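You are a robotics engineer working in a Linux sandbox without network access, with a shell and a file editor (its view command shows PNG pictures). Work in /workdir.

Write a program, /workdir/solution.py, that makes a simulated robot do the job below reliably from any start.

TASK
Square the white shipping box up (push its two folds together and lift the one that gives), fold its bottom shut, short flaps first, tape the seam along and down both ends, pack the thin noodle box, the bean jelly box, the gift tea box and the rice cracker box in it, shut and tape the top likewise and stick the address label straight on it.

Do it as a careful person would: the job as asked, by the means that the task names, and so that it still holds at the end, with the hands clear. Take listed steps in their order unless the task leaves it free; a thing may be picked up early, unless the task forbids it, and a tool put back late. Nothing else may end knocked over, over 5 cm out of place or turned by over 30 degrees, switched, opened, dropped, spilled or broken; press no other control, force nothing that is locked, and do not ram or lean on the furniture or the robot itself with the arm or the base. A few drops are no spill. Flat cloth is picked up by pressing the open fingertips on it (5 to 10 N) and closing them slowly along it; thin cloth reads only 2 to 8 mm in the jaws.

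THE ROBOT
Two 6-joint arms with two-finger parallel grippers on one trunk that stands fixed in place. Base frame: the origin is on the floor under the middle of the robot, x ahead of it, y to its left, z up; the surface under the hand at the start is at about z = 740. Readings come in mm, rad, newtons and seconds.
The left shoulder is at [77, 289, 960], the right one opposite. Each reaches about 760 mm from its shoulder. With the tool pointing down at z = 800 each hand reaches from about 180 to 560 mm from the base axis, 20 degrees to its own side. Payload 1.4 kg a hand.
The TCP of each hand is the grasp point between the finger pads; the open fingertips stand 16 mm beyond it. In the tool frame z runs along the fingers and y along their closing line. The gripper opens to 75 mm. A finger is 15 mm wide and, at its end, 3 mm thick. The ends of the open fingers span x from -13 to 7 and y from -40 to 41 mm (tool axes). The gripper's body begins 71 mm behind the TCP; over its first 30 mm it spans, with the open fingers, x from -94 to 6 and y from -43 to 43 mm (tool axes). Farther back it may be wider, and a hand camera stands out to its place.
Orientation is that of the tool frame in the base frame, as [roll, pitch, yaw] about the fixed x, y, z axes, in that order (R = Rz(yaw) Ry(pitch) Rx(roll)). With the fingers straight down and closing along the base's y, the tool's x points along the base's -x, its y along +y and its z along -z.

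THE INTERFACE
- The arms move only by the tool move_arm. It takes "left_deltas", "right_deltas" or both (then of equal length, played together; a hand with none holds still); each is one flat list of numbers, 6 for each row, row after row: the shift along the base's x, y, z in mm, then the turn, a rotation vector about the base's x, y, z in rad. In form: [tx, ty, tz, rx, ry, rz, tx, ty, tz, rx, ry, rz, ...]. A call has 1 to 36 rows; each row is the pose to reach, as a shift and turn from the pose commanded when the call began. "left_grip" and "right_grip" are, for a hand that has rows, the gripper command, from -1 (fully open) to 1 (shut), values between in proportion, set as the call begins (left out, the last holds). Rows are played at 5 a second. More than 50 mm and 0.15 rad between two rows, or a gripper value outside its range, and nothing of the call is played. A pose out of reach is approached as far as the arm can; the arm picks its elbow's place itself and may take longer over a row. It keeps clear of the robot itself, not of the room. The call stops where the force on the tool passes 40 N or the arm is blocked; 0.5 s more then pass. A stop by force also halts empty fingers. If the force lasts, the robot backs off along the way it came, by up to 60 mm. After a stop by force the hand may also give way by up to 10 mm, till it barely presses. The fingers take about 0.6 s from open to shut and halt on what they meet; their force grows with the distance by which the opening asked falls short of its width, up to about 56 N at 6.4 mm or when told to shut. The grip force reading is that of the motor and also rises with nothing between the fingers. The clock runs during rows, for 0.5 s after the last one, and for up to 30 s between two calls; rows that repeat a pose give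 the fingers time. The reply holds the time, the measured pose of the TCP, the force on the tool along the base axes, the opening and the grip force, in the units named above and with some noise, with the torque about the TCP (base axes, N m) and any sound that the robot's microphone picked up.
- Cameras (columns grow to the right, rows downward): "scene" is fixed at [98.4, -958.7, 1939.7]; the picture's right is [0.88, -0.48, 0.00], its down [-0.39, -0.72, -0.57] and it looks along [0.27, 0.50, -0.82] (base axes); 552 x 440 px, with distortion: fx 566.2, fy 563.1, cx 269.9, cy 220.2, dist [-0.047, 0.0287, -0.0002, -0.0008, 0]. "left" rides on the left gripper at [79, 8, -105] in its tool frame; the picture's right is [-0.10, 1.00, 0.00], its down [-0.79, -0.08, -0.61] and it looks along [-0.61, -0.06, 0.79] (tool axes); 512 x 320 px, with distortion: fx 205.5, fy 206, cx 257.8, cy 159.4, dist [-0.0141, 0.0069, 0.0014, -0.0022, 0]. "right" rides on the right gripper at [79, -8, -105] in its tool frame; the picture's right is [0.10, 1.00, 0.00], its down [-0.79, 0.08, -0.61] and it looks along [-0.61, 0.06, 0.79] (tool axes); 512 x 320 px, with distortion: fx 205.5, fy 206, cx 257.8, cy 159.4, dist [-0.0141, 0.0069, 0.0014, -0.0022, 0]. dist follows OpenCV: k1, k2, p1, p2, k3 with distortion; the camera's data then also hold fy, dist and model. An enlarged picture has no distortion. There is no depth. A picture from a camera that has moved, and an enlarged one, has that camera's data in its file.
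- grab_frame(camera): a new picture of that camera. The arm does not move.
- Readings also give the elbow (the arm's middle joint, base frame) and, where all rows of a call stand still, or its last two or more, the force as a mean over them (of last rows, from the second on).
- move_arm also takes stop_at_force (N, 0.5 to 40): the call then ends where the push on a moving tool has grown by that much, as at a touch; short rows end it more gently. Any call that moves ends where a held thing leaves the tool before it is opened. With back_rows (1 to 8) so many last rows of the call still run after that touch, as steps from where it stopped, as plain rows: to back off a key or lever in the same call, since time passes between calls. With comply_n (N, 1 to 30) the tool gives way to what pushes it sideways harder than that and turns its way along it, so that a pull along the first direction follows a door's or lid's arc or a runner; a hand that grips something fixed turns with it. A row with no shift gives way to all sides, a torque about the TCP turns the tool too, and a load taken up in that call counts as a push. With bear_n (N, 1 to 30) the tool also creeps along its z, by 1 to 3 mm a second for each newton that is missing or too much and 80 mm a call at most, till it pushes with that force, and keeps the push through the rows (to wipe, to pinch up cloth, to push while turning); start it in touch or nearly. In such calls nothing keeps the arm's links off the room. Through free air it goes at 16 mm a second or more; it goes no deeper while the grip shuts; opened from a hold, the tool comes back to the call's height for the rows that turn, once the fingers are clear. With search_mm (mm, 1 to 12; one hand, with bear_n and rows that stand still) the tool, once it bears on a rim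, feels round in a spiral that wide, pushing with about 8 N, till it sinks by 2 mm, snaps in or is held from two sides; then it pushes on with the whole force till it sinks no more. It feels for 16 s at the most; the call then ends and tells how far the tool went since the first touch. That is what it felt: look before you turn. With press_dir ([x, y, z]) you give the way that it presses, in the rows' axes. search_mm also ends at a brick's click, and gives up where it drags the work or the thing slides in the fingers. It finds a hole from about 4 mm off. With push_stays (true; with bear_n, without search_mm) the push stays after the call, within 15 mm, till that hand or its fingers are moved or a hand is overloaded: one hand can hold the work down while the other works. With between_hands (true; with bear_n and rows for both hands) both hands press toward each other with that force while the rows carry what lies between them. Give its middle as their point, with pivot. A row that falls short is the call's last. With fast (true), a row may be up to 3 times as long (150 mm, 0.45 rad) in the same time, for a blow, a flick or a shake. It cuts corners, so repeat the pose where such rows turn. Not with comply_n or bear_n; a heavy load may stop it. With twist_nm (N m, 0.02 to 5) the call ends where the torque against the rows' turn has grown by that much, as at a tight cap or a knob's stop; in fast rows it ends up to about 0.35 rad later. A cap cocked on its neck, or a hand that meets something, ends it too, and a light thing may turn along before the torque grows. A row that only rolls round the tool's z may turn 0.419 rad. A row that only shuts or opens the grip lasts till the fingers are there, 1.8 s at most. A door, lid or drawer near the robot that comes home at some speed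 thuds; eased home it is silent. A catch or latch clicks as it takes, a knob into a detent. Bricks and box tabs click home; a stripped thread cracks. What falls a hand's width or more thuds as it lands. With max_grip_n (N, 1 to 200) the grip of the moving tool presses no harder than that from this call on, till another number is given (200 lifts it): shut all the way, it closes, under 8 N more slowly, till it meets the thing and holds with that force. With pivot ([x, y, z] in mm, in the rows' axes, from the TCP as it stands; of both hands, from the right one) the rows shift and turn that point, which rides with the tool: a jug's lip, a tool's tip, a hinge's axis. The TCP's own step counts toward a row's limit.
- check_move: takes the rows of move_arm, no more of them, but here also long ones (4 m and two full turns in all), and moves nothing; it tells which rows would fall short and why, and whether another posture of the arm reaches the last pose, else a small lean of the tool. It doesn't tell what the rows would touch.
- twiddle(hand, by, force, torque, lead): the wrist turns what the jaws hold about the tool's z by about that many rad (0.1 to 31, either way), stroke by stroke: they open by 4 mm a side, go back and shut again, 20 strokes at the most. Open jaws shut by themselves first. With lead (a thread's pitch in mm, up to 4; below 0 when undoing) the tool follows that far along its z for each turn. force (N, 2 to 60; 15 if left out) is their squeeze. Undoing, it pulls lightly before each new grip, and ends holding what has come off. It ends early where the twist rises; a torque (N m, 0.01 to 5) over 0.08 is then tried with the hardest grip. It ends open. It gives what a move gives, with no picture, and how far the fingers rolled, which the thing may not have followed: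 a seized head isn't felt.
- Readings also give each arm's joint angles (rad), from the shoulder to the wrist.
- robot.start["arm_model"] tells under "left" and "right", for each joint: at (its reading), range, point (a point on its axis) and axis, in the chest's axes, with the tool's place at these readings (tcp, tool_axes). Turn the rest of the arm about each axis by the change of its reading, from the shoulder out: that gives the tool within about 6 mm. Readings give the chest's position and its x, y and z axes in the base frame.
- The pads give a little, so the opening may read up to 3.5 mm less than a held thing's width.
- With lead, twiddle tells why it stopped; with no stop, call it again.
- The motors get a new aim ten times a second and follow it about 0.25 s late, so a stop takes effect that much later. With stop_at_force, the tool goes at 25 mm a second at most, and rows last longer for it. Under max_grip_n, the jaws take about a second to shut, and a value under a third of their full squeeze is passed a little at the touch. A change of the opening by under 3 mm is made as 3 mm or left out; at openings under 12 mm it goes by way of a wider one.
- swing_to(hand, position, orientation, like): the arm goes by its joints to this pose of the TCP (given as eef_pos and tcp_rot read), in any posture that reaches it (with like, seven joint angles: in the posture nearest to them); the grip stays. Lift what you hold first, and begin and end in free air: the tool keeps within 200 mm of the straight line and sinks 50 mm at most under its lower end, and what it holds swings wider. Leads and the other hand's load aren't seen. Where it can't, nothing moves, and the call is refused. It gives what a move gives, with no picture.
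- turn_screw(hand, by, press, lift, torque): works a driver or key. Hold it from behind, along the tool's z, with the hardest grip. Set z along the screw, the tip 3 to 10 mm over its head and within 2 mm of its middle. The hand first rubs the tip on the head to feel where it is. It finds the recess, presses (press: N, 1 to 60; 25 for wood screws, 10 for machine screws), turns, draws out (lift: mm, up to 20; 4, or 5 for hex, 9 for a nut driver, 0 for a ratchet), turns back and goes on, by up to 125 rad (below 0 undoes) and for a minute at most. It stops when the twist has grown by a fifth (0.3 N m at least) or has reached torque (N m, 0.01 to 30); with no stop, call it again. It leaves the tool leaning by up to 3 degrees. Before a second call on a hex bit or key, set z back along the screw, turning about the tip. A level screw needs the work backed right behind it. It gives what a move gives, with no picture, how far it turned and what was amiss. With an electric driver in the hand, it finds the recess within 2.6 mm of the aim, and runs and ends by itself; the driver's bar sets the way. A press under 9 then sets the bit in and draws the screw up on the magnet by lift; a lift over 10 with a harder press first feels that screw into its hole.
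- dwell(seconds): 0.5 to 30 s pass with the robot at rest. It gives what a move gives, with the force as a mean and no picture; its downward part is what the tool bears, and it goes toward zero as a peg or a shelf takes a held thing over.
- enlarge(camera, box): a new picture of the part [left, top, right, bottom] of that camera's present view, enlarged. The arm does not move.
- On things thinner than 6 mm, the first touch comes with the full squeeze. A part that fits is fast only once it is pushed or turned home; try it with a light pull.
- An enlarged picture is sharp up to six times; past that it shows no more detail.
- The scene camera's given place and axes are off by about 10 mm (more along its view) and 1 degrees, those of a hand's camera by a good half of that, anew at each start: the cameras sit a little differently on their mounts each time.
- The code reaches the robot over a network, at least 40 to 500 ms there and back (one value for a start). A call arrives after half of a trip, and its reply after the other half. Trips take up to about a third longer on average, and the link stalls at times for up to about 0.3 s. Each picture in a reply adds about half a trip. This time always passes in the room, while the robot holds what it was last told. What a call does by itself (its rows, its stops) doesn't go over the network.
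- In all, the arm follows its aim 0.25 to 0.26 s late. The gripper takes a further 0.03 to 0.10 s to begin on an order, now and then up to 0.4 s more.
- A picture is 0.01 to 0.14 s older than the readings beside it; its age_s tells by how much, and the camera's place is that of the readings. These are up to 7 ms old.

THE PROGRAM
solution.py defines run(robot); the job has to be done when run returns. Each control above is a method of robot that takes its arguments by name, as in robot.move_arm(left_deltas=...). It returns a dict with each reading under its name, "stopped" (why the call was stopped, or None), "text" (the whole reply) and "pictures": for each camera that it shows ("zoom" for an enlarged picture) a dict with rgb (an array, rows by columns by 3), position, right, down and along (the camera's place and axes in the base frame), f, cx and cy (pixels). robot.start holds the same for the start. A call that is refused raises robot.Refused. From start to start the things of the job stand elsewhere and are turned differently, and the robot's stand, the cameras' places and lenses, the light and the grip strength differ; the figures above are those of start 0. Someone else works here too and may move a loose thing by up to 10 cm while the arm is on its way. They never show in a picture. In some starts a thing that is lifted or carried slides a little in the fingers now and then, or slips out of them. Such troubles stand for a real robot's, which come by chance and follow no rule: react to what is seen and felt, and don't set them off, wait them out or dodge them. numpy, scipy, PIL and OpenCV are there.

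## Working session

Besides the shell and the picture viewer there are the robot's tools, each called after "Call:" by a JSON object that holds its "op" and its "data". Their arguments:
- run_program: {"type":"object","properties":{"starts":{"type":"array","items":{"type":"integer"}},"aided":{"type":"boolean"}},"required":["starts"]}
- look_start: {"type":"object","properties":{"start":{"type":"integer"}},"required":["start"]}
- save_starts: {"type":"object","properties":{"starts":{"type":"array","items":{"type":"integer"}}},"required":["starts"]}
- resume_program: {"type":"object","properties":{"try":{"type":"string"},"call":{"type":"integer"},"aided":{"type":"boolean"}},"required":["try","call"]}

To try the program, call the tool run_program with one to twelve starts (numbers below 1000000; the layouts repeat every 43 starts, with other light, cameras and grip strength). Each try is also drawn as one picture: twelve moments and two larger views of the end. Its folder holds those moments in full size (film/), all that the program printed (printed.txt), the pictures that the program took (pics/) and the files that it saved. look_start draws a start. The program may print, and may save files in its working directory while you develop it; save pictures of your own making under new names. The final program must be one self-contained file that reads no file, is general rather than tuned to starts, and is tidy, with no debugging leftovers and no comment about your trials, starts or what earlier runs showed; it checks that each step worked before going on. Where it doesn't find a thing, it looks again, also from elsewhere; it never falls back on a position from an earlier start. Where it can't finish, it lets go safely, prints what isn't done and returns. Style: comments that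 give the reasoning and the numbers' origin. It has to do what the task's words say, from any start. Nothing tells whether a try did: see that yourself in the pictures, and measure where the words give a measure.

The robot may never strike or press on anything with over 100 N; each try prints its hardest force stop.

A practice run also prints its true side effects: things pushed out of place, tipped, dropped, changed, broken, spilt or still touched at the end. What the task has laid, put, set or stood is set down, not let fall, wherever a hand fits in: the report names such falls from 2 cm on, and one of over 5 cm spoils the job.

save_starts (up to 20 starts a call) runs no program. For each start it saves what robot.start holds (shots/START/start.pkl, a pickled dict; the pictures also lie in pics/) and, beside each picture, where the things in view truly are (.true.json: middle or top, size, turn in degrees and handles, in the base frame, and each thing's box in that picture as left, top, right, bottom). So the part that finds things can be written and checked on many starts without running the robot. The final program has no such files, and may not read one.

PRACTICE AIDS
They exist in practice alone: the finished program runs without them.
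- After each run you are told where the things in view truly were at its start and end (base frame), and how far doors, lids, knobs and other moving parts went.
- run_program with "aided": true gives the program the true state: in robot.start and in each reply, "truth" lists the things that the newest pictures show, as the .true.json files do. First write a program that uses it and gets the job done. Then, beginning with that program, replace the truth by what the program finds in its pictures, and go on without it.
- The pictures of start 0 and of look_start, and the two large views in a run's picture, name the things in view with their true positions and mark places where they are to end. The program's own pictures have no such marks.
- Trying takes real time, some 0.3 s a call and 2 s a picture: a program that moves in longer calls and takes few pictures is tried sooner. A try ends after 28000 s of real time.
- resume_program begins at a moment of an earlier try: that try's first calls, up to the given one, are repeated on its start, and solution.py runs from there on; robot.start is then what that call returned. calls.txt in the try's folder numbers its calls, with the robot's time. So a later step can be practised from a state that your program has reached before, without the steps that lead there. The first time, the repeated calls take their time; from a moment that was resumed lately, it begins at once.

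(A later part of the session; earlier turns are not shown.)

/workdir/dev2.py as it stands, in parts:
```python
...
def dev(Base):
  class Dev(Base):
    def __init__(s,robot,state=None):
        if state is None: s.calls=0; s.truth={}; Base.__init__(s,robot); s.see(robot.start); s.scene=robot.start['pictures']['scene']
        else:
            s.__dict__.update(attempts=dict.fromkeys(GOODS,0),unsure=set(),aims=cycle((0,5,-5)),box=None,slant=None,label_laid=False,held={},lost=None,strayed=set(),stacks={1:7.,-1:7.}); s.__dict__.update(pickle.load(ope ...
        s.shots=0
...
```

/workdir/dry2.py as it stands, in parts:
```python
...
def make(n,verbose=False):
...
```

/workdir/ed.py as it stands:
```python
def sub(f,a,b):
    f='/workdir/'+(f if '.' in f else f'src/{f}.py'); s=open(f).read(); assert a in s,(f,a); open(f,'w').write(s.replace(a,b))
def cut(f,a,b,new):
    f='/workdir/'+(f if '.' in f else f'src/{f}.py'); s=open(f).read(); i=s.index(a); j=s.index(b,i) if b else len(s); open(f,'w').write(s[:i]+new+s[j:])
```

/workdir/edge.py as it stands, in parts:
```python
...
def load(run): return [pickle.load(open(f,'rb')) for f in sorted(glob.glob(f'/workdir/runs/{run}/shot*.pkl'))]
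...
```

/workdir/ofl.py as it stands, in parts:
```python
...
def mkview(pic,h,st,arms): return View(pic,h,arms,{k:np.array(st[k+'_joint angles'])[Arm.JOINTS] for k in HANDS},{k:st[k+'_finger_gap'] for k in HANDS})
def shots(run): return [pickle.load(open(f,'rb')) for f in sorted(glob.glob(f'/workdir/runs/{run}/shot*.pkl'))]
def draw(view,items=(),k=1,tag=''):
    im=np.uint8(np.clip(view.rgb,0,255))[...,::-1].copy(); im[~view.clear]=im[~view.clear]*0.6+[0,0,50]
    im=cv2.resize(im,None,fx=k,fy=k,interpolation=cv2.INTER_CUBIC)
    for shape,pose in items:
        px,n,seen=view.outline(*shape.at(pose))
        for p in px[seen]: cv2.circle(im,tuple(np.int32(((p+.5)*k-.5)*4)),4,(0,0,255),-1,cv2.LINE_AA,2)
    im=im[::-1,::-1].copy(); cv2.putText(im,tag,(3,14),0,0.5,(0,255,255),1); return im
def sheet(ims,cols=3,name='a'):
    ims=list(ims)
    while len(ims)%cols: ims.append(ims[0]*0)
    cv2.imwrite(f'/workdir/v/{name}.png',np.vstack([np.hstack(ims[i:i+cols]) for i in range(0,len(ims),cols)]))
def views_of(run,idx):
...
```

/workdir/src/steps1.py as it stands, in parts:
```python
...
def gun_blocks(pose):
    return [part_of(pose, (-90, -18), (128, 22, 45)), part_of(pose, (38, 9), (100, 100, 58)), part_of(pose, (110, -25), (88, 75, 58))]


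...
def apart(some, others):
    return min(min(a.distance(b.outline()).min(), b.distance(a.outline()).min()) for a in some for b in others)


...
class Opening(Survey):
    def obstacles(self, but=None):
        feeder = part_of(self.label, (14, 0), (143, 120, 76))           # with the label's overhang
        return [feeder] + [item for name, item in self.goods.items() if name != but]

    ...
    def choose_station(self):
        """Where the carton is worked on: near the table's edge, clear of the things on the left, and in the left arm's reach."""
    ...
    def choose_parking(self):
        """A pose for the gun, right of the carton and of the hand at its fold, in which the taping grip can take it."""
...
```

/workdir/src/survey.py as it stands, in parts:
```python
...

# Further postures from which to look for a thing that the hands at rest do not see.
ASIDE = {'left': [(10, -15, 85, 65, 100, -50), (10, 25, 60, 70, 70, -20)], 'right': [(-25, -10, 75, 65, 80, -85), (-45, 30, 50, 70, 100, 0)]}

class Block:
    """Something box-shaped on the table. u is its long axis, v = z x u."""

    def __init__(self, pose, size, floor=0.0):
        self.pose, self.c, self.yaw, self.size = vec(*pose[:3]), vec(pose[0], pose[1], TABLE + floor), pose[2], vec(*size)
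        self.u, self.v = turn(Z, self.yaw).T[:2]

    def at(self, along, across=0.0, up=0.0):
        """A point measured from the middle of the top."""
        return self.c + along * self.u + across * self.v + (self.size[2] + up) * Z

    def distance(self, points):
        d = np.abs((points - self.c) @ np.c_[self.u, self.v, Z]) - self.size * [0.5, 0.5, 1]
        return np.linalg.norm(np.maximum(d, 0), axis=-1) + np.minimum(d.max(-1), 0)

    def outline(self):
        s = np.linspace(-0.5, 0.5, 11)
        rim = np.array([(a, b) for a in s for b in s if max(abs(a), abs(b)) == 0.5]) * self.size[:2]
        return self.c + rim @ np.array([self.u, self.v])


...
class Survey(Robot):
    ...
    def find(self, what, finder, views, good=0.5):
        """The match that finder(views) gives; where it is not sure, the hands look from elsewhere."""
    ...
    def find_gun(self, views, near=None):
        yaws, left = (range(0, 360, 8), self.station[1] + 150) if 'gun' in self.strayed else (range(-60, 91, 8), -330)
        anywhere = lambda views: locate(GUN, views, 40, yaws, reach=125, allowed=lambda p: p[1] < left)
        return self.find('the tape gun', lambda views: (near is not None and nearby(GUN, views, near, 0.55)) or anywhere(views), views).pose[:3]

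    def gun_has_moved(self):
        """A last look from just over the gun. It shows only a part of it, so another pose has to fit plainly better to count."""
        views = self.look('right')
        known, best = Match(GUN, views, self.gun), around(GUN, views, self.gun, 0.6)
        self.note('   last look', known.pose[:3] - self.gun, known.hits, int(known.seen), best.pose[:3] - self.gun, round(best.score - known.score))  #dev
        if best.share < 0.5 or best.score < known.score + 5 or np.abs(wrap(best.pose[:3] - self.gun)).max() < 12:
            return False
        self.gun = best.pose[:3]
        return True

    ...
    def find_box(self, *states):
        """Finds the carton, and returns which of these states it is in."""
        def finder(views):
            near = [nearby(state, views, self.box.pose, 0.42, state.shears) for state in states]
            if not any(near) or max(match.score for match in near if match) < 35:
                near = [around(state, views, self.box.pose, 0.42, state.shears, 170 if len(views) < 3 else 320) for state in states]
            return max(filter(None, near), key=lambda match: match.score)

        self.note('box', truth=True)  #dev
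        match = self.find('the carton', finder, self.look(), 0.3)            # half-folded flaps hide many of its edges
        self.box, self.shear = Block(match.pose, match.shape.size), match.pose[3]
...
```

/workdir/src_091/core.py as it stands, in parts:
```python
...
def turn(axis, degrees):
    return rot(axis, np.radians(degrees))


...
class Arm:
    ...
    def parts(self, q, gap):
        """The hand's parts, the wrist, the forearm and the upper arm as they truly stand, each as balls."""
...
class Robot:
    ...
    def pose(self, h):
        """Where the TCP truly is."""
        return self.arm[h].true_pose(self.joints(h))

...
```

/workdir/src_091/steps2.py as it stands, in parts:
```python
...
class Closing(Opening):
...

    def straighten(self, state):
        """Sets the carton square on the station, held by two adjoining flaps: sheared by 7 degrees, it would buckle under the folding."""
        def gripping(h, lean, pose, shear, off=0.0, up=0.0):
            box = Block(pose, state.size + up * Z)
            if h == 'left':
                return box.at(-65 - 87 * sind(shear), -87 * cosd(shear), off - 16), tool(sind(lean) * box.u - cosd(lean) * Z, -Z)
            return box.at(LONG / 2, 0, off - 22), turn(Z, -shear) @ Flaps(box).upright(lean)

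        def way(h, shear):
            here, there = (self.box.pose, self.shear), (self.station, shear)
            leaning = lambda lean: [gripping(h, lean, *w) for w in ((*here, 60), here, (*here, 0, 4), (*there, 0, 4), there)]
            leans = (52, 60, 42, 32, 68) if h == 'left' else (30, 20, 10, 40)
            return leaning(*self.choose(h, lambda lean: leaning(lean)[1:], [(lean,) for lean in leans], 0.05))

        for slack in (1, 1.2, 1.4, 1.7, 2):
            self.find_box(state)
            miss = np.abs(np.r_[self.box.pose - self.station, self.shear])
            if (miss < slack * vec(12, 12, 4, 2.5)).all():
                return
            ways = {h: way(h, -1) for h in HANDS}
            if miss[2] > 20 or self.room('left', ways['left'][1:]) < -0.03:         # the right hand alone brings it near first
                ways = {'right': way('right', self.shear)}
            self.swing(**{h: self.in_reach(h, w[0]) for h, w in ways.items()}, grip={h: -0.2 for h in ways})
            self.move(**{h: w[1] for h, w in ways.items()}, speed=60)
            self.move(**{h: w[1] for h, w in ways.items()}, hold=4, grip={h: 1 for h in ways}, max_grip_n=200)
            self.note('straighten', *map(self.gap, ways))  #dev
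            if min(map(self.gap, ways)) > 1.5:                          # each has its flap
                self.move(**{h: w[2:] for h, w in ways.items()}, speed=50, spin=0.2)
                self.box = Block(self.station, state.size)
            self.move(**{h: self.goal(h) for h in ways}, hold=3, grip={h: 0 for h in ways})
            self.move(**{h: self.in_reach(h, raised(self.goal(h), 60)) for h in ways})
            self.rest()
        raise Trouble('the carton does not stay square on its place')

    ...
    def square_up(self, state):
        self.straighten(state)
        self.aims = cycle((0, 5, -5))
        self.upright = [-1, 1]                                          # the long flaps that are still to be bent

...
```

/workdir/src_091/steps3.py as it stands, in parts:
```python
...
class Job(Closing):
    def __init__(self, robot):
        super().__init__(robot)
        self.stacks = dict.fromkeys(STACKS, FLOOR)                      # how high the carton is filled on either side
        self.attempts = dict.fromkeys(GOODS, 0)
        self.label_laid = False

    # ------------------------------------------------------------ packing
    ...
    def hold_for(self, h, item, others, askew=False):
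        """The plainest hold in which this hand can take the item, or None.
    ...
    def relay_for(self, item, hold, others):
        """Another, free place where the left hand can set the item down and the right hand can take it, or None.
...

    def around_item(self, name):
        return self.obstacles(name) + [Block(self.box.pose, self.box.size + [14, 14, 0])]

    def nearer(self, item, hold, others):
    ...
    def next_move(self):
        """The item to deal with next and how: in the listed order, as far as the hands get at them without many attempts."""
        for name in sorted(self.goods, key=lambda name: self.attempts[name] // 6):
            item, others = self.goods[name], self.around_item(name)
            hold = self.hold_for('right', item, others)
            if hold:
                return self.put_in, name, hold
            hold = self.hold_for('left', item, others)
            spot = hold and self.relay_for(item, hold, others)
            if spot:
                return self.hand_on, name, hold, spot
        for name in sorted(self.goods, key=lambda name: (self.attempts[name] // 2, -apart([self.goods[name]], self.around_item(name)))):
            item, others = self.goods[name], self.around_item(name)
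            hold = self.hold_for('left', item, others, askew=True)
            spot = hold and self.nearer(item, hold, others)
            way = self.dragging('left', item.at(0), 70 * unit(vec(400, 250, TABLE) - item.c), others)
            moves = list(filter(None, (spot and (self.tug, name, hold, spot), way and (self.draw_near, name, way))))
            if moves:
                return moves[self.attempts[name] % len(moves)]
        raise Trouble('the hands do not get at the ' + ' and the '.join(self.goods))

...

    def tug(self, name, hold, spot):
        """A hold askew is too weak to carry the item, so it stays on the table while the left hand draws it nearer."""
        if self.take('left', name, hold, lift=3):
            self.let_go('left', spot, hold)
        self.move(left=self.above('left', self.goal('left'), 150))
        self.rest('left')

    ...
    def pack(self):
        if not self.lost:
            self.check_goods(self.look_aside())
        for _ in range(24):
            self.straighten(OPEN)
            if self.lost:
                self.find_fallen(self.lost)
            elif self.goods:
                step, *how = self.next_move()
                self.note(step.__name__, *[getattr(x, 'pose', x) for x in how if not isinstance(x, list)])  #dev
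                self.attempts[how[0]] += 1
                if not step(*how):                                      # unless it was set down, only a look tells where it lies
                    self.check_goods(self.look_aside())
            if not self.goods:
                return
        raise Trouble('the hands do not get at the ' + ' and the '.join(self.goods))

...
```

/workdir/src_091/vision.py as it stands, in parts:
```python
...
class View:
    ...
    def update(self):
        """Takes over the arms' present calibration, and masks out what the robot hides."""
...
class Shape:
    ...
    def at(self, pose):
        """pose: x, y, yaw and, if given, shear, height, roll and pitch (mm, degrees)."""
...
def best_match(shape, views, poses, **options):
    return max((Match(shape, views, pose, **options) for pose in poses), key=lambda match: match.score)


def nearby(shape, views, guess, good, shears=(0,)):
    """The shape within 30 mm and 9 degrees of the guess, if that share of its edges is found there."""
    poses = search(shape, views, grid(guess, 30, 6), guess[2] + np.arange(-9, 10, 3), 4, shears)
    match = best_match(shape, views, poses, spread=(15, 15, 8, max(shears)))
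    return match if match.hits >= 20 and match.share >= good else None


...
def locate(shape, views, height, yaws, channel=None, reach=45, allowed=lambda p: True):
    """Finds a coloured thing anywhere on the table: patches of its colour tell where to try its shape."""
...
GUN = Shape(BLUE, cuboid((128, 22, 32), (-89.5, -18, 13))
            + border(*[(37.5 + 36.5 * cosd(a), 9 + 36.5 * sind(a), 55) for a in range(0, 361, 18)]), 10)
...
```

View /workdir/v/a.png

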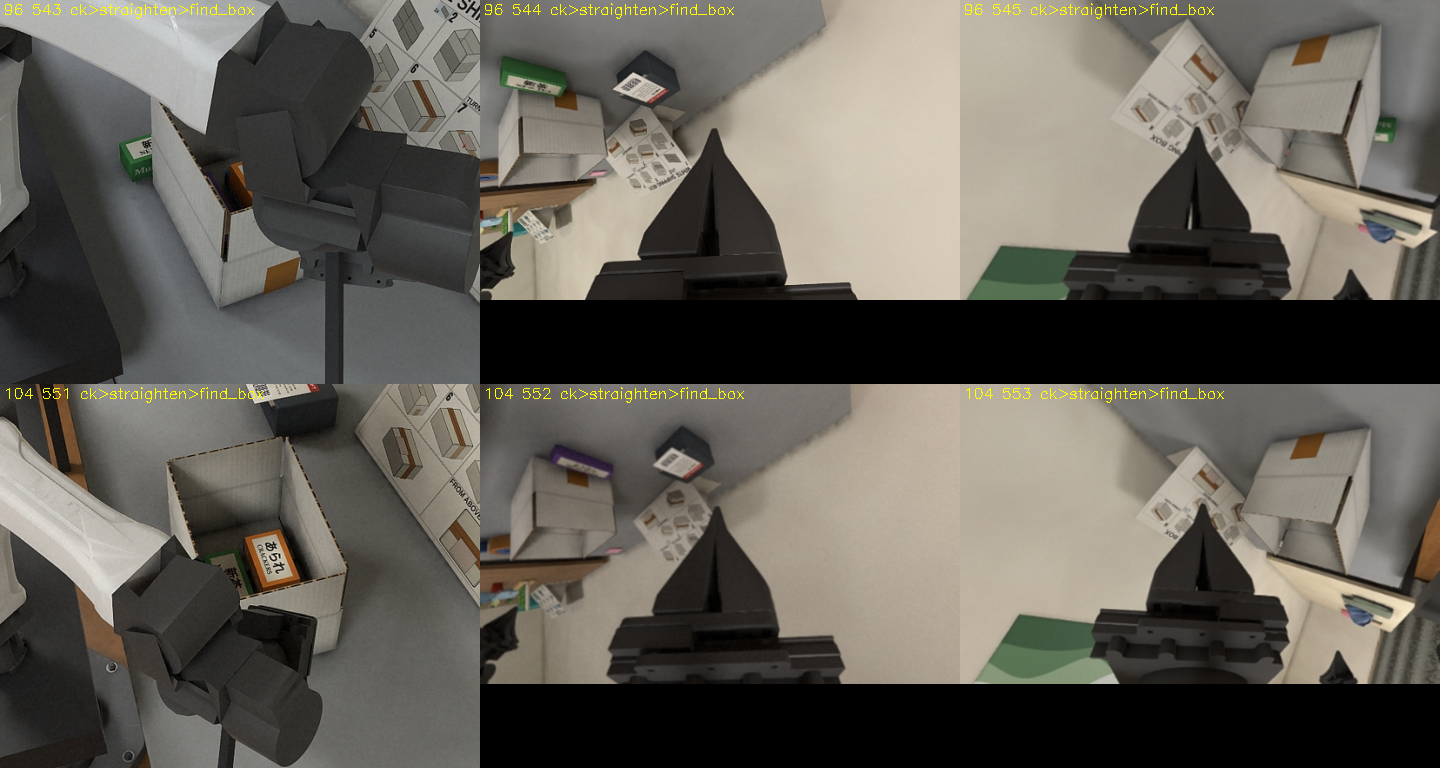

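```bash
cd /workdir && python3 - <<'E'
from ed import *
sub('steps2','''    def straighten(self, state):
        """Sets the carton square on the station, held by two adjoining flaps: sheared by 7 degrees, it would buckle under the folding."""''',
'''    def straighten(self, state, place):
        """Sets the carton square on its place, held by two adjoining flaps: sheared by 7 degrees, it would buckle under the folding."""''')
sub('steps2',"here, there = (self.box.pose, self.shear), (self.station, shear)","here, there = (self.box.pose, self.shear), (place, shear)")
sub('steps2',"miss = np.abs(np.r_[self.box.pose - self.station, self.shear])","miss = np.abs(np.r_[self.box.pose - place, self.shear])")
sub('steps2',"""spin=0.2)
                self.box = Block(self.station, state.size)""","""spin=0.2)
                self.box = Block(place, state.size)""")
sub('steps2',"        self.straighten(state)\n","        self.straighten(state, self.station)\n")
sub('steps3',"            self.straighten(OPEN)\n","            self.straighten(OPEN, self.station + self.aside)\n")
sub('steps3',"        self.attempts = dict.fromkeys(GOODS, 0)\n","""        self.attempts = dict.fromkeys(GOODS, 0)
        self.aside = np.zeros(3)                                        # how far from the station the carton is packed
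""")
sub('steps3','''    def around_item(self, name):
        return self.obstacles(name) + [Block(self.box.pose, self.box.size + [14, 14, 0])]
''','''    def around_item(self, name, carton=None):
        return self.obstacles(name) + [Block(self.box.pose if carton is None else carton, self.box.size + [14, 14, 0])]

    def plain_move(self, name, others):
        """How the right hand packs the item, or else how the left one hands it on; None if neither can."""
        item = self.goods[name]
        hold = self.hold_for('right', item, others)
        if hold:
            return self.put_in, name, hold
        hold = self.hold_for('left', item, others)
        spot = hold and self.relay_for(item, hold, others)
        return spot and (self.hand_on, name, hold, spot)

    def way_out(self, name):
        """Where the carton can slide, counted from the station, so that the hands get at an item that lies against it; or None."""
        things = self.obstacles() + gun_blocks(self.gun)
        for aside in (vec(0, -55, 0), vec(0, 55, 0), vec(0, -95, 0), vec(0, -135, 0)) if apart([self.box], [self.goods[name]]) < 70 else ():
            way = [Block(pose, self.box.size) for pose in np.linspace(self.box.pose, self.station + aside, 4)]
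            if apart(way, things) > min(8, apart([self.box], things) - 4) and self.plain_move(name, self.around_item(name, way[-1].pose)):
                return aside
        return None
''')
cut('steps3',"""            item, others = self.goods[name], self.around_item(name)
            hold = self.hold_for('right', item, others)
            if hold:
                return self.put_in""","""        for name in sorted(self.goods, key=lambda name: (self.attempts[name] // 2""","""            move = self.plain_move(name, self.around_item(name))
            if move:
                return move
""")
sub('steps3',"""            item, others = self.goods[name], self.around_item(name)
            hold = self.hold_for('left', item, others, askew=True)
""","""            item, others, aside = self.goods[name], self.around_item(name), self.way_out(name)
            if aside is not None and (aside != self.aside).any():
                return self.make_way, name, aside
            hold = self.hold_for('left', item, others, askew=True)
""")
sub('steps3','''    def tug(self, name, hold, spot):''','''    def make_way(self, name, aside):
        """Draws the carton away from an item, so that a finger fits between them."""
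        self.aside = aside
        self.straighten(OPEN, self.station + aside)

    def tug(self, name, hold, spot):''')
sub('dev2.py',"s.__dict__.update(attempts=","s.__dict__.update(aside=np.zeros(3),attempts=")
E
cat > mc.py <<'E'
"""Monte Carlo: an item is displaced at its first place or at the relay spot; which move is planned?"""
from dry2 import *
import collections
rng=np.random.default_rng(int(sys.argv[1])); cnt=collections.Counter()
for n in [int(a) for a in sys.argv[2:]]:
    b=make(n); b.collide=False; b.choose_station(); b.gun=b.parking=b.choose_parking(); b.box=Block(b.station,OPEN.size); G0=dict(b.goods); b.plan=''
    names=list(GOODS)
    for k,name in enumerate(names):
        rest={m:G0[m] for m in names[k:]}; b.goods=dict(rest)
        mv=b.plain_move(name,b.around_item(name))
        if not mv: continue
        places=[('first',G0[name])]+([('relay',mv[3])] if len(mv)>3 else [])
        for tag,it in places:
            for _ in range(4):
                for __ in range(50):
                    new=Block(it.pose+[*(rng.uniform(50,100)*turn(Z,rng.uniform(0,360))[:2,0]),rng.normal()*3],it.size)
                    b.goods=dict(rest)
                    if apart([new],b.obstacles(name)+[b.box])>4 and new.outline()[:,0].min()>b.edge: break
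                b.goods=dict(rest); b.goods[name]=new
                # the others are dealt with first where they can be
                while True:
                    m=next((x for x in b.goods if x!=name and b.plain_move(x,b.around_item(x))),None)
                    if b.plain_move(name,b.around_item(name)) or not m: break
                    del b.goods[m]
                b.goods={name:new,**{x:v for x,v in b.goods.items() if x!=name}}
                try:
                    b.attempts=dict.fromkeys(GOODS,0); r=Job.next_move(b); res=r[0].__name__
                    if res=='draw_near': res+=str(round(np.degrees(np.arccos(-r[2][0][1][2,2]))))
                    if res=='make_way': res+=str(r[2][1])
                except Trouble: res='NONE'
                cnt[tag,res]+=1
                if res not in('put_in','hand_on'): print(n,tag,name,new.pose,res,'feeder',round(apart([new],b.obstacles()[:1])),'box',round(apart([new],[b.box])),len(b.goods),flush=True)
print(sorted(cnt.items()))
E
(timeout 560 python3 mc.py 1 0 2 4 6 8 10 12 14 > /tmp/mc1.txt 2>&1 &) ; timeout 560 python3 mc.py 2 1 3 5 7 9 11 13 15 > /tmp/mc2.txt 2>&1; sleep 5; cat /tmp/mc1.txt /tmp/mc2.txt | cut -c1-260
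```

```text
0 relay thin noodle box [ 334.   159.  -269.3] tug feeder 171 box 210 2
0 first bean jelly box [410.8 -76.  169.2] make_way-55.0 feeder 67 box 14 1
0 first bean jelly box [328.4 -59.2 172.8] make_way-55.0 feeder 136 box 34 1
2 relay bean jelly box [ 334.   -69.  -182.7] make_way-55.0 feeder 105 box 19 1
1 relay gift tea box [400.4 -59.6  -1.6] make_way-55.0 feeder 133 box 25 1
1 relay rice cracker box [ 373.8  -70.3 -177.7] make_way-55.0 feeder 156 box 12 1
3 relay thin noodle box [ 405.5  -51.8 -152.7] make_way-55.0 feeder 48 box 6 1
3 relay thin noodle box [ 437.8  -51.9 -153.4] make_way-55.0 feeder 37 box 7 1
3 relay rice cracker box [ 333.6  -60.3 -183. ] make_way-55.0 feeder 116 box 22 1
5 relay gift tea box [330.8 -69.2   0.9] make_way-55.0 feeder 184 box 36 1
9 first bean jelly box [ 384.  -107.2  179.8] make_way-55.0 feeder 103 box 14 1
```

```bash
cd /workdir && cat wrap.py && diff wrap.py solution.py; (timeout 2400 python3 mc.py 3 16 17 18 19 20 21 22 23 24 25 > /tmp/mc3.txt 2>&1 &) ; python3 dry2.py 0 | cut -c1-300; grep -a -n "checkpoint\|find the tape gun\|FAILED\|true gun" runs/091_start90/log.txt | cut -c1-200 | tail -30
```

```text
import sys; sys.path.insert(0,'/workdir')
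from dev2 import *
def run(robot): auto(robot)
0 ok 1218 [ 400. -245.  -90.] [ 291.8 -702.9    3. ] 2hn pn pj pt hc pc   (9s)
2:[53 100s]    find the tape gun (array([ 515.6, -593.2,   19.8,    0. ]), 76, 145, 32)
8:## checkpoint s0 call 53 t 100.4
11:[55 125s]    find the tape gun (array([ 529.5, -589.9,   20.3,    0. ]), 45, 45, 32)
13:[57 127s]    find the tape gun (array([ 529.3, -589.9,   20.2,    0. ]), 36, 45, 22)
15:[73 148s]    find the tape gun (array([ 304.2, -746.7,    3.4,    0. ]), 34, 34, 24)
18:      true gun ([323, -745, 769], 3, 0) expected  gap 63.7
19:## checkpoint s1 call 75 t 151.5
58:## checkpoint s2 call 123 t 260.8
72:## checkpoint s3 call 143 t 292.6
77:## checkpoint s4 call 146 t 292.6
86:## checkpoint s5 call 181 t 374.4
97:## checkpoint strip189_187 call 187 t 374.4
99:[196 410s]    find the tape gun (array([ 303.1, -749.8,    3.2,    0. ]), 36, 49, 21)
101:FAILED Trouble('stopped in row 7 (right hand): the held thing left the tool; the commanded pose is now the measured one') attempt:414 <lambda>:400 tape:308 fetch_gun:212 move:361 play:291 break_of
104:[226 460s]    find the tape gun (array([ 293.3, -762. ,   -3.7,    0. ]), 42, 95, 13)
105:[229 468s]    find the tape gun (array([ 288. , -770.7,   25.1,    0. ]), 10, 16, 5)
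106:[242 491s]    find the tape gun (array([ 283. , -764.3,   14.5,    0. ]), 43, 92, 14)
107:FAILED Trouble('the tape gun is not to be seen') attempt:414 <lambda>:400 tape:297 shift_gun:221 find_gun:131 find:114
110:[257 518s]    find the tape gun (array([ 282.3, -765.4,   15.7,    0. ]), 41, 90, 12)
111:[260 527s]    find the tape gun (array([ 290.1, -773.2,   32.6,    0. ]), 12, 15, 7)
112:[273 550s]    find the tape gun (array([ 294.1, -762.5,   -2.7,    0. ]), 46, 103, 14)
113:FAILED Trouble('the tape gun is not to be seen') attempt:414 <lambda>:400 tape:297 shift_gun:221 find_gun:131 find:114
116:[288 578s]    find the tape gun (array([ 293.4, -762.8,   -3. ,    0. ]), 45, 99, 14)
117:[291 586s]    find the tape gun (array([ 287.2, -768.9,   16.2,    0. ]), 12, 17, 7)
118:[304 609s]    find the tape gun (array([ 293.2, -762. ,  355.8,    0. ]), 43, 98, 13)
119:FAILED Trouble('the tape gun is not to be seen') attempt:414 <lambda>:400 tape:297 shift_gun:221 find_gun:131 find:114
```

Call:
{"op": "resume_program", "data": {"try": "091_start96", "call": 338, "aided": true}}

```text
start 96: the program ran to its end; ended at 1707 s after 495 calls; force stops 0; side effects: none; picture: runs/092_start96/film.png
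truly, at the start (base frame, mm): white shipping box middle [349.0, -160.0, 742.0], turned -60.0 degrees; thin noodle box middle [376.0, 233.0, 754.0], turned 94.0 degrees; white shipping box inside top [310.0, -182.0, 828.0], turned -60.0 degrees; bean jelly box middle [349.0, 37.0, 755.0], turned -176.0 degrees; gift tea box middle [253.0, 143.0, 760.0], turned -60.0 degrees; rice cracker box middle [259.0, 290.0, 760.0], turned -1.0 degrees; address label middle [513.0, 51.0, 815.0], turned -97.0 degrees; white shipping box left wall middle [331.0, -130.0, 749.0], turned to 2.0 degrees (shut 90.0, open 0.0); white shipping box left bottom flap middle [253.0, -174.0, 749.0], turned to 0.0 degrees (shut 90.0, open 0.0); white shipping box front bottom flap middle [267.0, -207.0, 742.0], turned to 0.0 degrees (shut 90.0, open 0.0); white shipping box left top flap middle [410.0, -85.0, 749.0], turned to 0.0 degrees (shut 90.0, open 0.0); white shipping box front top flap middle [430.0, -113.0, 742.0], turned to 0.0 degrees (shut 90.0, open 0.0); white shipping box back wall middle [433.0, -307.0, 752.0], turned to 178.0 degrees (shut 90.0, open 0.0); white shipping box back bottom flap middle [352.0, -354.0, 752.0], turned to 0.0 degrees (shut 90.0, open 0.0); white shipping box back top flap middle [515.0, -261.0, 752.0], turned to 0.0 degrees (shut 90.0, open 0.0); white shipping box right bottom flap middle [373.0, -383.0, 745.0], turned to -0.0 degrees (shut 90.0, open 0.0)
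truly, at the end (base frame, mm): white shipping box middle [401.0, -337.0, 792.0], turned 176.0 degrees; address label middle [410.0, -208.0, 845.0], turned -93.0 degrees; blue tape gun middle [438.0, -628.0, 769.0], turned 22.0 degrees; white shipping box front top flap middle [404.0, -294.0, 843.0], turned to 90.1 degrees (shut 90.0, open 0.0); white shipping box right top flap middle [328.0, -245.0, 839.0], turned to 89.9 degrees (shut 90.0, open 0.0); white shipping box front bottom flap middle [404.0, -294.0, 742.0], turned to 90.0 degrees (shut 90.0, open 0.0); white shipping box back top flap middle [409.0, -207.0, 843.0], turned to 90.1 degrees (shut 90.0, open 0.0); white shipping box right wall middle [285.0, -242.0, 792.0], turned to 89.5 degrees (shut 90.0, open 0.0)
truly, parts that move: white shipping box left wall turns from 90 (shut) to 0 (open) degrees: 2 at the start, 2 to 135 on the way, 89.5 at the end; white shipping box left bottom flap turns from 90 (shut) to 0 (open) degrees: 0 at the start, 0 to 98.1 on the way, 89.7 at the end; white shipping box front bottom flap turns from 90 (shut) to 0 (open) degrees: 0 at the start, 0 to 90.3 on the way, 90 at the end; white shipping box left top flap turns from 90 (shut) to 0 (open) degrees: 0 at the start, 0 to 103.8 on the way, 89.9 at the end; white shipping box front top flap turns from 90 (shut) to 0 (open) degrees: 0 at the start, -0.8 to 90.3 on the way, 90.1 at the end; white shipping box back wall turns from 90 (shut) to 0 (open) degrees: 178 at the start, 45 to 178 on the way, 90.5 at the end; white shipping box back bottom flap turns from 90 (shut) to 0 (open) degrees: 0 at the start, -0.3 to 90.3 on the way, 90 at the end; white shipping box back top flap turns from 90 (shut) to 0 (open) degrees: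 0 at the start, 0 to 90.3 on the way, 90.1 at the end
```

```bash
cd /workdir; grep -aE "put_in|hand_on|make_way|draw_near|tug|FAILED|straighten|==|DONE|true \[|find the carton" runs/092_start96/log.txt | cut -c1-170 | head -50; cat /tmp/mc3.txt | cut -c1-200
```

```text
== 8 packing
[353 760s]    find the carton (array([ 397.1, -248.2,  -90.8,    0. ]), 190, 292, 83)
[353 760s] hand_on thin noodle box (-1, np.float64(0.0), np.float64(-0.0), np.float64(0.0), np.float64(0.0)) [ 340.  -45. -180.]
[377 799s]    find the carton (array([ 397.1, -248.7,  -90.8,    0. ]), 183, 292, 78)
[377 799s] put_in thin noodle box (-1, np.float64(0.0), np.float64(-0.0), np.float64(0.0), np.float64(0.0))
      true [([435, -242, 761], -90, 0), ([349, 37, 755], -176, 0), ([253, 143, 760], -60, 0), ([259, 290, 760], -1, 0)]
[406 844s]    find the carton (array([ 396.9, -248.3,  -90.8,    0. ]), 187, 292, 80)
[406 844s] put_in bean jelly box (1, np.float64(0.0), np.float64(0.0), np.float64(0.0), np.float64(-12.0))
      true [([435, -242, 761], -90, 0), ([371, -230, 762], -90, 0), ([253, 143, 760], -60, 0), ([259, 290, 760], -1, 0)]
[433 887s]    find the carton (array([ 396.8, -248.7,  -90.8,    0. ]), 184, 292, 77)
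[433 887s] hand_on gift tea box (-1, np.float64(0.0), np.float64(-0.0), np.float64(0.0), np.float64(0.0)) [ 360.   -5. -180.]
[455 921s]    find the carton (array([ 397.2, -248.3,  -90.8,    0. ]), 191, 292, 80)
[455 921s] put_in gift tea box (-1, np.float64(0.0), np.float64(-0.0), np.float64(0.0), np.float64(0.0))
[475 956s]    find the carton (array([ 397.2, -248.6,  -90.8,    0. ]), 182, 292, 74)
[475 956s] hand_on rice cracker box (1, np.float64(-12.0), np.float64(-0.0), np.float64(-0.0), np.float64(0.0)) [320.  -5.   0.]
[500 994s]    find the carton (array([ 397.3, -248.4,  -90.8,    0. ]), 184, 292, 74)
[500 994s] put_in rice cracker box (1, np.float64(0.0), np.float64(0.0), np.float64(0.0), np.float64(0.0))
      true [([435, -242, 761], -90, 0), ([371, -230, 762], -90, 0), ([332, -82, 760], -4, 0), ([433, -243, 795], 90, 0)]
[530 1040s]    find the carton (array([ 397. , -248.2,  -90.8,    0. ]), 178, 292, 72)
[530 1040s] make_way gift tea box [  0. -55.   0.]
[533 1040s]    find the carton (array([ 397.1, -248.1,  -90.8,    0. ]), 180, 292, 72)
[536 1051s] straighten 2.6 2.6
[543 1062s]    find the carton (array([ 401.6, -307.8,  -89.7,    0. ]), 170, 282, 68)
[558 1084s]    find the carton (array([ 401.5, -307.5,  -89.8,    0. ]), 167, 282, 67)
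[558 1084s] put_in gift tea box (-1, np.float64(0.0), np.float64(-0.0), np.float64(0.0), np.float64(0.0))
      true [([440, -301, 761], -89, 0), ([375, -291, 762], -89, 0), ([376, -306, 797], -89, 0), ([440, -303, 795], 91, 0)]
== 9 setting it straight again
[586 1130s]    find the carton (array([ 401.5, -307.9,  -89.8,    0. ]), 168, 282, 65)
[589 1140s] straighten 2.6 2.6
[596 1151s]    find the carton (array([ 401.1, -260.7,  -90. ,    0. ]), 182, 292, 76)
== 10 folding the top shut
== 11 taping the top
[634 1234s]    find the carton (array([ 404.2, -262.9,  -90.3,    0. ]), 138, 256, 51)
[679 1350s]    find the carton (array([ 403.5, -262.2,  -90.2,    0. ]), 171, 256, 78)
[685 1350s]    find the carton (array([ 403.5, -262.3,   89.8,    0. ]), 171, 256, 78)
[691 1375s]    find the carton (array([ 412.2, -265.8,   47.4,    0. ]), 150, 246, 72)
[698 1396s]    find the carton (array([ 390.4, -251.7,  -40.2,    0. ]), 148, 236, 67)
[704 1415s]    find the carton (array([ 410.1, -251.5,  -96.6,    0. ]), 172, 256, 82)
[743 1511s]    find the carton (array([ 410. , -249.8,  -96.4,    0. ]), 164, 256, 74)
[749 1530s]    find the carton (array([ 404.5, -251.5,  -93.1,    0. ]), 165, 256, 76)
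== 12 laying the label on
[755 1530s]    find the carton (array([ 404.5, -251.6,   86.9,    0. ]), 162, 256, 75)
[761 1554s]    find the carton (array([ 411.3, -265. ,   46.8,    0. ]), 141, 246, 63)
[767 1572s]    find the carton (array([ 402.3, -254.2,   -3.6,    0. ]), 162, 241, 82)
== 13 smoothing it down
[800 1638s]    find the carton (array([ 401.9, -253.1,   -3.7,    0. ]), 164, 248, 83)
== 14 putting the tape gun back
DONE
16 relay thin noodle box [394.6 -49.8   3.1] make_way-55.0 feeder 176 box 34 1
16 relay bean jelly box [ 420.2  -71.6 -181.8] make_way-55.0 feeder 188 box 18 1
16 relay gift tea box [357.4 -57.9   0.7] make_way-55.0 feeder 223 box 27 1
17 first bean jelly box [347.  -65.8   0. ] make_way-55.0 feeder 111 box 26 1
17 relay gift tea box [340.2 -47.8  -6.4] make_way-55.0 feeder 126 box 32 1
18 relay thin noodle box [408.2 -61.4   0.8] make_way-55.0 feeder 93 box 25 1
18 relay gift tea box [ 401.9  -75.8 -180.4] make_way-55.0 feeder 114 box 9 1
19 first thin noodle box [692.6 266.   71.7] tug feeder 89 box 356 2
19 relay thin noodle box [ 354.3  -68.2 -179.7] make_way-55.0 feeder 130 box 19 2
19 relay thin noodle box [ 361.4  -57.7 -182.1] make_way-55.0 feeder 121 box 27 2
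20 relay gift tea box [292.5 -67.1  12.1] make_way-55.0 feeder 128 box 31 1
20 relay rice cracker box [418.  -68.4   3.2] make_way-55.0 feeder 31 box 24 1
20 relay rice cracker box [414.8 -80.8   3.8] make_way-55.0 feeder 43 box 11 1
22 relay thin noodle box [374.5 -57.3  -0.5] make_way-55.0 feeder 142 box 30 1
22 relay bean jelly box [ 363.6  -80.7 -178.4] make_way-55.0 feeder 172 box 9 1
22 relay rice cracker box [ 404.3  -68.6 -181.6] make_way-55.0 feeder 145 box 15 1
23 relay thin noodle box [390.1 -67.6   2.2] make_way-55.0 feeder 17 box 17 1
23 relay thin noodle box [357.4 -82.9   0.1] make_way-55.0 feeder 50 box 5 1
23 relay bean jelly box [318.6 -86.1   1.2] make_way-55.0 feeder 95 box 5 1
23 relay bean jelly box [386.9 -77.6  -1.4] make_way-55.0 feeder 27 box 12 1
23 relay bean jelly box [310.8  -0.8  -0.3] draw_near0 feeder 98 box 90 2
23 relay bean jelly box [318.1 -64.4   3.5] make_way-55.0 feeder 94 box 27 1
23 relay rice cracker box [347.6 -57.5   5.9] make_way-55.0 feeder 84 box 23 1
24 first bean jelly box [322.6 -89.8  -3.4] make_way-55.0 feeder 120 box 38 1
24 first bean jelly box [ 284.2 -105.1   -4.8] make_way-55.0 feeder 161 box 21 1
24 relay rice cracker box [ 435.2 -103.6 -186.3] make_way-55.0 feeder 33 box 16 1
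```

```bash
cd /workdir && cat > t37.py <<'E'
import warnings; warnings.simplefilter('ignore')
from ofl import *
from steps3 import *
R='091_start90'
P=shots(R); idx=[i for i,p in enumerate(P) if 205<=p['call']<=226 and p['cam']!='scene']; print([(P[i]['call'],P[i]['cam']) for i in idx])
V=views_of(R,idx)[-6:]
t=P[idx[-1]]['truth']['blue tape gun']; print(t)
g=vec(299,-771,8)
m=best_match(GUN,V,[np.r_[g,0]]); print(m.pose,m.hits,m.seen,m.score)
sheet([draw(v,[(GUN,g)],1) for v in V])
E
python3 t37.py
```

```text
[(215, 'left'), (216, 'right'), (218, 'left'), (220, 'left'), (223, 'right'), (225, 'right')]
{'name': 'blue tape gun', 'centre': [318.0, -767.0, 769.0], 'size': [307.0, 125.0, 58.0], 'yaw': 8.0, 'tilt': 0, 'foot_top_z': [740.0, 798.0], 'handles': [[227.0, -797.0, 769.0]]}
[ 293.3 -762.1   -3.7    0.     0.     0.     0. ] 43 96 13.203967285156253
```

View /workdir/v/a.png

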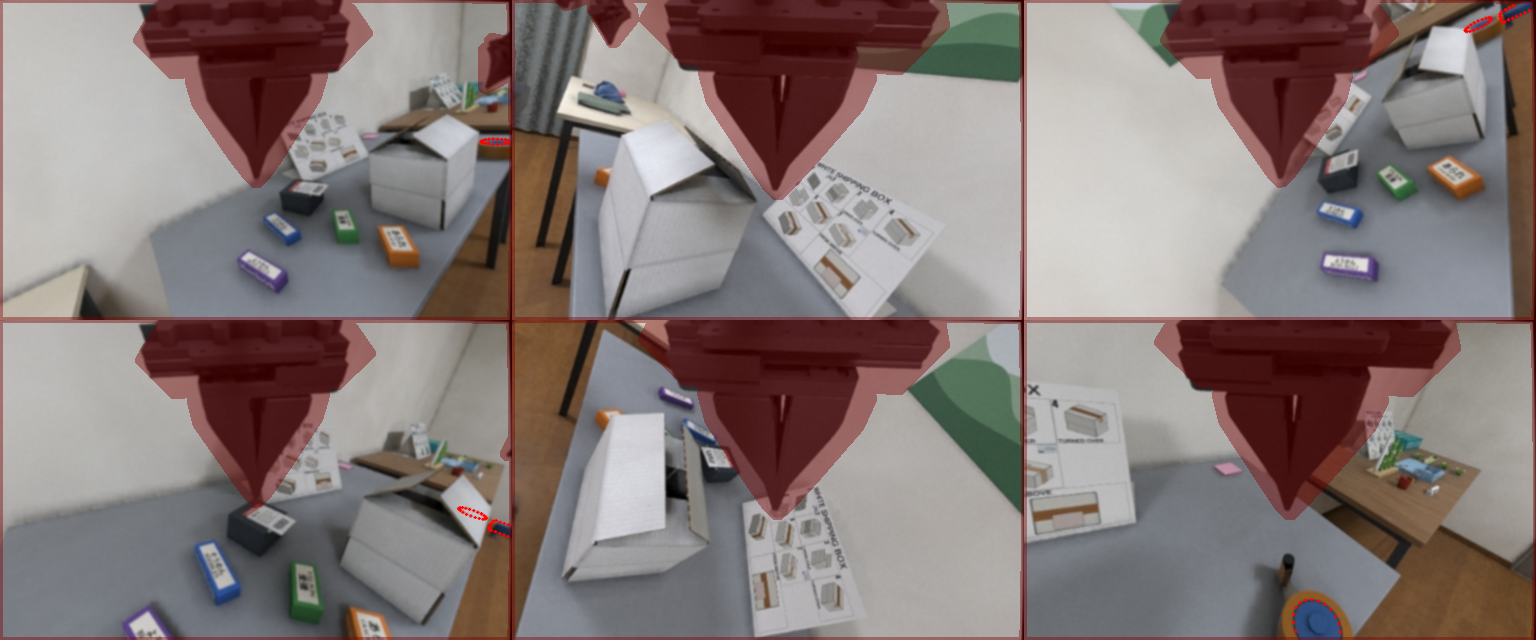

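```bash
cd /workdir && cat > t38.py <<'E'
import warnings; warnings.simplefilter('ignore')
from ofl import *
from steps3 import *
R='091_start90'
P=shots(R); idx=[i for i,p in enumerate(P) if 205<=p['call']<=226 and p['cam']=='right']
v=views_of(R,idx)[-1]; arm=v.arms['right']; arm.error=np.zeros(17)
park=[];home=[]
for f in glob.glob('runs/0[89]*/s1.ck'):
    d=pickle.load(open(f,'rb')); park.append(d['parking']); home.append(d['home'])
park=np.unique(np.round(park),axis=0); print(park.min(0),park.max(0),np.min(home,0),np.max(home,0))
rng=np.random.default_rng(0)
G=[p+rng.normal(size=3)*[35,35,20] for p in park for _ in range(2)]
H=[p+rng.normal(size=3)*[35,35,20] for p in home[::2]]
M=[(p+h)/2+rng.normal(size=3)*[35,35,20] for p,h in zip(rng.choice(park,20),rng.choice(np.array(home),20))]
A=[GUN.at(g) for g in G+H+M]
def cover(q):
    q=np.radians(q); v.joints=dict(v.joints,right=q); v.sag=arm.sag(q); v.update()
    out=[]
    for a in A:
        px,n,seen=v.outline(*a); k=len(seen)-20
        out.append((seen[:k].sum(),seen[k:].sum()))
    return np.array(out)
def low(q): B=np.vstack(arm.parts(np.radians(q),0)[:7]); return (B[:,2]-B[:,3]).min()-TABLE
ok=lambda c:(c[:,0]>=18)&(c[:,1]>=12)
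C0=[cover(q) for q in [WATCH['right']]+ASIDE['right']]
for c in C0: print(ok(c)[:len(G)].mean(),ok(c)[len(G):].mean())
base=np.any([ok(c) for c in C0],0)
best=[]
for _ in range(1500):
    q=np.round(rng.uniform([-90,-15,45,30,50,-110],[-50,40,110,80,130,110])/5)*5
    if (np.radians(q)<arm.range[:,0]+.1).any() or (np.radians(q)>arm.range[:,1]-.1).any() or not 190<low(q)<330: continue
    c=cover(q); best.append((ok(c)[:len(G)].mean(),(ok(c)|base).mean(),c[:len(G)].mean(0).round(),low(q),v.place,q))
for b in sorted(best,key=lambda b:-b[0]-b[1])[:14]: print(*b)
print(np.degrees(arm.range).T, [low(q) for q in [WATCH['right']]+ASIDE['right']])
E
time python3 t38.py; tail -3 /tmp/mc3.txt | cut -c1-400
```

```text
[ 248. -744.   -3.] [ 354. -690.    9.] [ 371.5 -718.3   -8. ] [ 614.4 -493.    29.8]
0.0 0.0
0.0 0.0
0.0 0.14893617021276595
1.0 1.0 [36. 20.] 275.3105187835374 [ -28.1 -651.7 1105.3] [-85.   5.  95.  45.  90. -70.]
1.0 1.0 [36. 20.] 310.20817943513475 [ -14.2 -718.7 1135.3] [-85.  15.  75.  55.  80. -80.]
1.0 1.0 [35. 20.] 193.3724924676734 [  -6.  -645.8 1012.3] [-90.  25.  80.  60.  70. -45.]
1.0 0.9866666666666667 [36. 20.] 287.72954539867555 [ -26.8 -631.2 1109. ] [-85.  -5. 105.  40.  85. -75.]
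1.0 0.9866666666666667 [36. 20.] 307.8760509527731 [ -43.5 -791.5 1133.3] [-90.  30.  55.  60.  75. -90.]
1.0 0.9866666666666667 [35. 20.] 224.02178913450075 [  34.5 -596.9 1050.4] [-85.  20.  80.  70.  70. -35.]
1.0 0.9733333333333334 [36. 20.] 290.11557738867054 [ 134.1 -504.1 1118.5] [-70.  10.  80.  80.  65. -10.]
1.0 0.9733333333333334 [35. 20.] 237.89854051324153 [  -1.5 -822.1 1042.7] [ -90.   35.   60.   65.   55. -105.]
1.0 0.9733333333333334 [35. 20.] 205.87248430700117 [  47.8 -559.3 1005.3] [-85.  10. 100.  60.  55. -40.]
1.0 0.96 [35. 20.] 222.11327507086423 [ 114.3 -549.  1039.1] [-75.  15.  90.  65.  60. -20.]
0.9642857142857143 0.9733333333333334 [33. 20.] 327.76756215779164 [  89.5 -541.1 1155.9] [-55. -10. 100.  55. 110. -50.]
0.9642857142857143 0.96 [33. 20.] 240.722944375 [  59.2 -488.1 1068.4] [-80.  -5. 105.  60.  85. -15.]
1.0 0.92 [36. 20.] 273.4943399873524 [ 128.5 -462.1 1095.8] [-75.  -5. 100.  65.  70.   5.]
0.9642857142857143 0.9466666666666667 [34. 20.] 240.77844984956414 [  34.8 -581.  1078.1] [-90.  25.  70.  80.  70. -20.]
[[-148.   -88.    20.6  -88.     2.  -118. ]
 [ 173.   118.   175.    88.   178.   118. ]] [np.float64(288.1505714194541), np.float64(441.9882834515679), np.float64(301.9993721153878)]
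24 first bean jelly box [322.6 -89.8  -3.4] make_way-55.0 feeder 120 box 38 1
24 first bean jelly box [ 284.2 -105.1   -4.8] make_way-55.0 feeder 161 box 21 1
24 relay rice cracker box [ 435.2 -103.6 -186.3] make_way-55.0 feeder 33 box 16 1
real	0m4.233s
user	0m4.017s
sys	0m0.088s
```

```bash
cd /workdir && python3 - <<'E'
s=open('t38.py').read()
s=s.replace("[-90,-15,45,30,50,-110],[-50,40,110,80,130,110]","[-72,-15,55,40,50,-80],[-55,30,110,75,110,20]").replace("190<low(q)<330","270<low(q)<400").replace("range(1500)","range(3000)")
open('t38.py','w').write(s)
E
python3 t38.py | tail -15
```

```text
1.0 1.0 [35. 20.] 312.3581791517065 [  86.3 -546.8 1151.4] [-60.  -0.  90.  65. 110. -40.]
1.0 1.0 [35. 20.] 384.027837399404 [  85.4 -654.7 1222.5] [-65.  15.  60.  70. 105. -65.]
1.0 1.0 [35. 20.] 328.9897751115293 [  35.9 -567.9 1147.3] [-70. -10. 100.  50. 100. -55.]
1.0 1.0 [35. 20.] 302.8925059465055 [ 100.7 -539.9 1144.3] [-60.   5.  85.  70. 110. -30.]
1.0 1.0 [36. 20.] 396.55126346735665 [  24.  -581.9 1221.7] [-70. -10.  90.  55. 105. -70.]
1.0 1.0 [36. 20.] 369.58804348900117 [  21.3 -527.5 1197.7] [-70. -10.  90.  65. 110. -50.]
1.0 1.0 [35. 20.] 317.2742160625635 [  45.9 -524.7 1150.8] [-65. -10. 100.  60. 110. -45.]
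1.0 1.0 [35. 20.] 285.919813682935 [ 104.2 -510.9 1118.2] [-55.  -5. 100.  60. 110. -30.]
1.0 1.0 [35. 20.] 275.3389945182389 [  45.4 -576.4 1099.2] [-70.  -5. 105.  45. 100. -50.]
1.0 0.9866666666666667 [36. 20.] 324.85359764722034 [ 107.9 -418.3 1143.3] [-60. -15.  95.  75. 100.   0.]
1.0 0.9866666666666667 [35. 20.] 270.17156611498626 [ 128.2 -455.1 1089.3] [-55. -10. 105.  60. 105.  -5.]
1.0 0.9866666666666667 [34. 20.] 369.6983244493099 [  74.4 -638.4 1187.9] [-65.  -5.  95.  40. 100. -75.]
1.0 0.9866666666666667 [35. 20.] 367.63088064297995 [  90.6 -665.8 1213.9] [-65.  20.  55.  75. 105. -65.]
[[-148.   -88.    20.6  -88.     2.  -118. ]
 [ 173.   118.   175.    88.   178.   118. ]] [np.float64(288.1505714194541), np.float64(441.9882834515679), np.float64(301.9993721153878)]
```

```bash
cd /workdir && python3 - <<'E'
from ed import *
cut('survey',"# Further postures from which","\n\nclass Block",'''# Further postures from which to look for a thing that the hands at rest do not see; the last shows all of the gun's side of the table.
ASIDE = {'left': [(10, -15, 85, 65, 100, -50), (10, 25, 60, 70, 70, -20)],
         'right': [(-25, -10, 75, 65, 80, -85), (-45, 30, 50, 70, 100, 0), (-60, 0, 90, 65, 110, -40)]}
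''')
cut('survey',"        anywhere = lambda views: locate(GUN","    def gun_has_moved",'''
        def finder(views):
            views = [view for view in views if view.hand == 'right']    # the left hand sees it only from afar and behind the carton
            return (near is not None and nearby(GUN, views, near, 0.55)) or locate(GUN, views, 40, yaws, reach=125, allowed=lambda p: p[1] < left)

        return self.find('the tape gun', finder, views).pose[:3]

''')
E
sed -n 126,140p src/survey.py
cat > t39.py <<'E'
"""the survey's gun finding with right views only, offline on earlier runs"""
import warnings; warnings.simplefilter('ignore')
from ofl import *
from steps3 import *
for d in sorted(glob.glob('runs/091_*')+glob.glob('runs/081_*')):
    R=d[5:]; P=shots(R); ck=pickle.load(open(d+'/s0.ck','rb')) if glob.glob(d+'/s0.ck') else None
    if not ck: continue
    idx=[i for i,p in enumerate(P) if p['cam']=='right' and 'survey' in p['tag']][-13:]
    V=[mkview(P[i],'right',P[i]['state'],ck['arm']) for i in idx]
    m=locate(GUN,V,40,range(-60,91,8),reach=125,allowed=lambda p:p[1]<-330)
    print(R,len(V),m.pose[:3]-ck['gun'],m.hits,m.seen,round(m.share,2),flush=True)
E
python3 t39.py; tail -2 /tmp/mc3.txt | cut -c1-400
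```

```text
    def find_flat(self, views):
        return self.find('the flat carton', lambda views: around(FLAT, views, self.flat, 0.75), views, 0.65).pose[:3]

    def find_gun(self, views, near=None):
        yaws, left = (range(0, 360, 8), self.station[1] + 150) if 'gun' in self.strayed else (range(-60, 91, 8), -330)

        def finder(views):
            views = [view for view in views if view.hand == 'right']    # the left hand sees it only from afar and behind the carton
            return (near is not None and nearby(GUN, views, near, 0.55)) or locate(GUN, views, 40, yaws, reach=125, allowed=lambda p: p[1] < left)

        return self.find('the tape gun', finder, views).pose[:3]

    def gun_has_moved(self):
        """A last look from just over the gun. It shows only a part of it, so another pose has to fit plainly better to count."""
        views = self.look('right')
081_start20 13 [0.3 0.1 0.1] 142 192 0.74
081_start21 13 [0.1 0.2 0.1] 97 149 0.65
081_start22 13 [-0. -0. -0.] 121 158 0.77
081_start23 13 [0.2 0.1 0. ] 143 200 0.72
081_start24 13 [0. 0. 0.] 160 208 0.77
081_start25 13 [ 0. -0.  0.] 115 165 0.7
081_start27 13 [-0.1 -0.   0. ] 139 214 0.65
081_start28 13 [-0. -0. -0.] 104 154 0.68
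081_start29 13 [ 0.8  0.2 -0.1] 122 187 0.65
081_start30 13 [ 0.4 -0.9  1.3] 157 211 0.74
081_start47 13 [-0.  0.  0.] 109 166 0.66
091_start100 13 [-0.1 -0.  -0. ] 118 202 0.58
091_start102 13 [0.5 0.4 0.2] 105 151 0.7
091_start103 13 [0. 0. 0.] 124 166 0.75
091_start104 13 [ 0.  0. -0.] 106 154 0.69
091_start86 13 [-0.1  0.1  0. ] 121 205 0.59
091_start87 13 [ 0. -0. -0.] 95 134 0.71
091_start90 13 [ 1.1 -0.2  1.1] 108 181 0.6
091_start93 13 [ 0.  0. -0.] 140 205 0.68
091_start94 13 [0.1 0.  0. ] 125 188 0.66
091_start96 13 [0. 0. 0.] 111 162 0.69
091_start97 13 [-0.1 -0.1 -0.1] 111 159 0.7
091_start98 13 [ 1.1  0.7 -0.8] 100 146 0.68
24 first bean jelly box [ 284.2 -105.1   -4.8] make_way-55.0 feeder 161 box 21 1
24 relay rice cracker box [ 435.2 -103.6 -186.3] make_way-55.0 feeder 33 box 16 1
```

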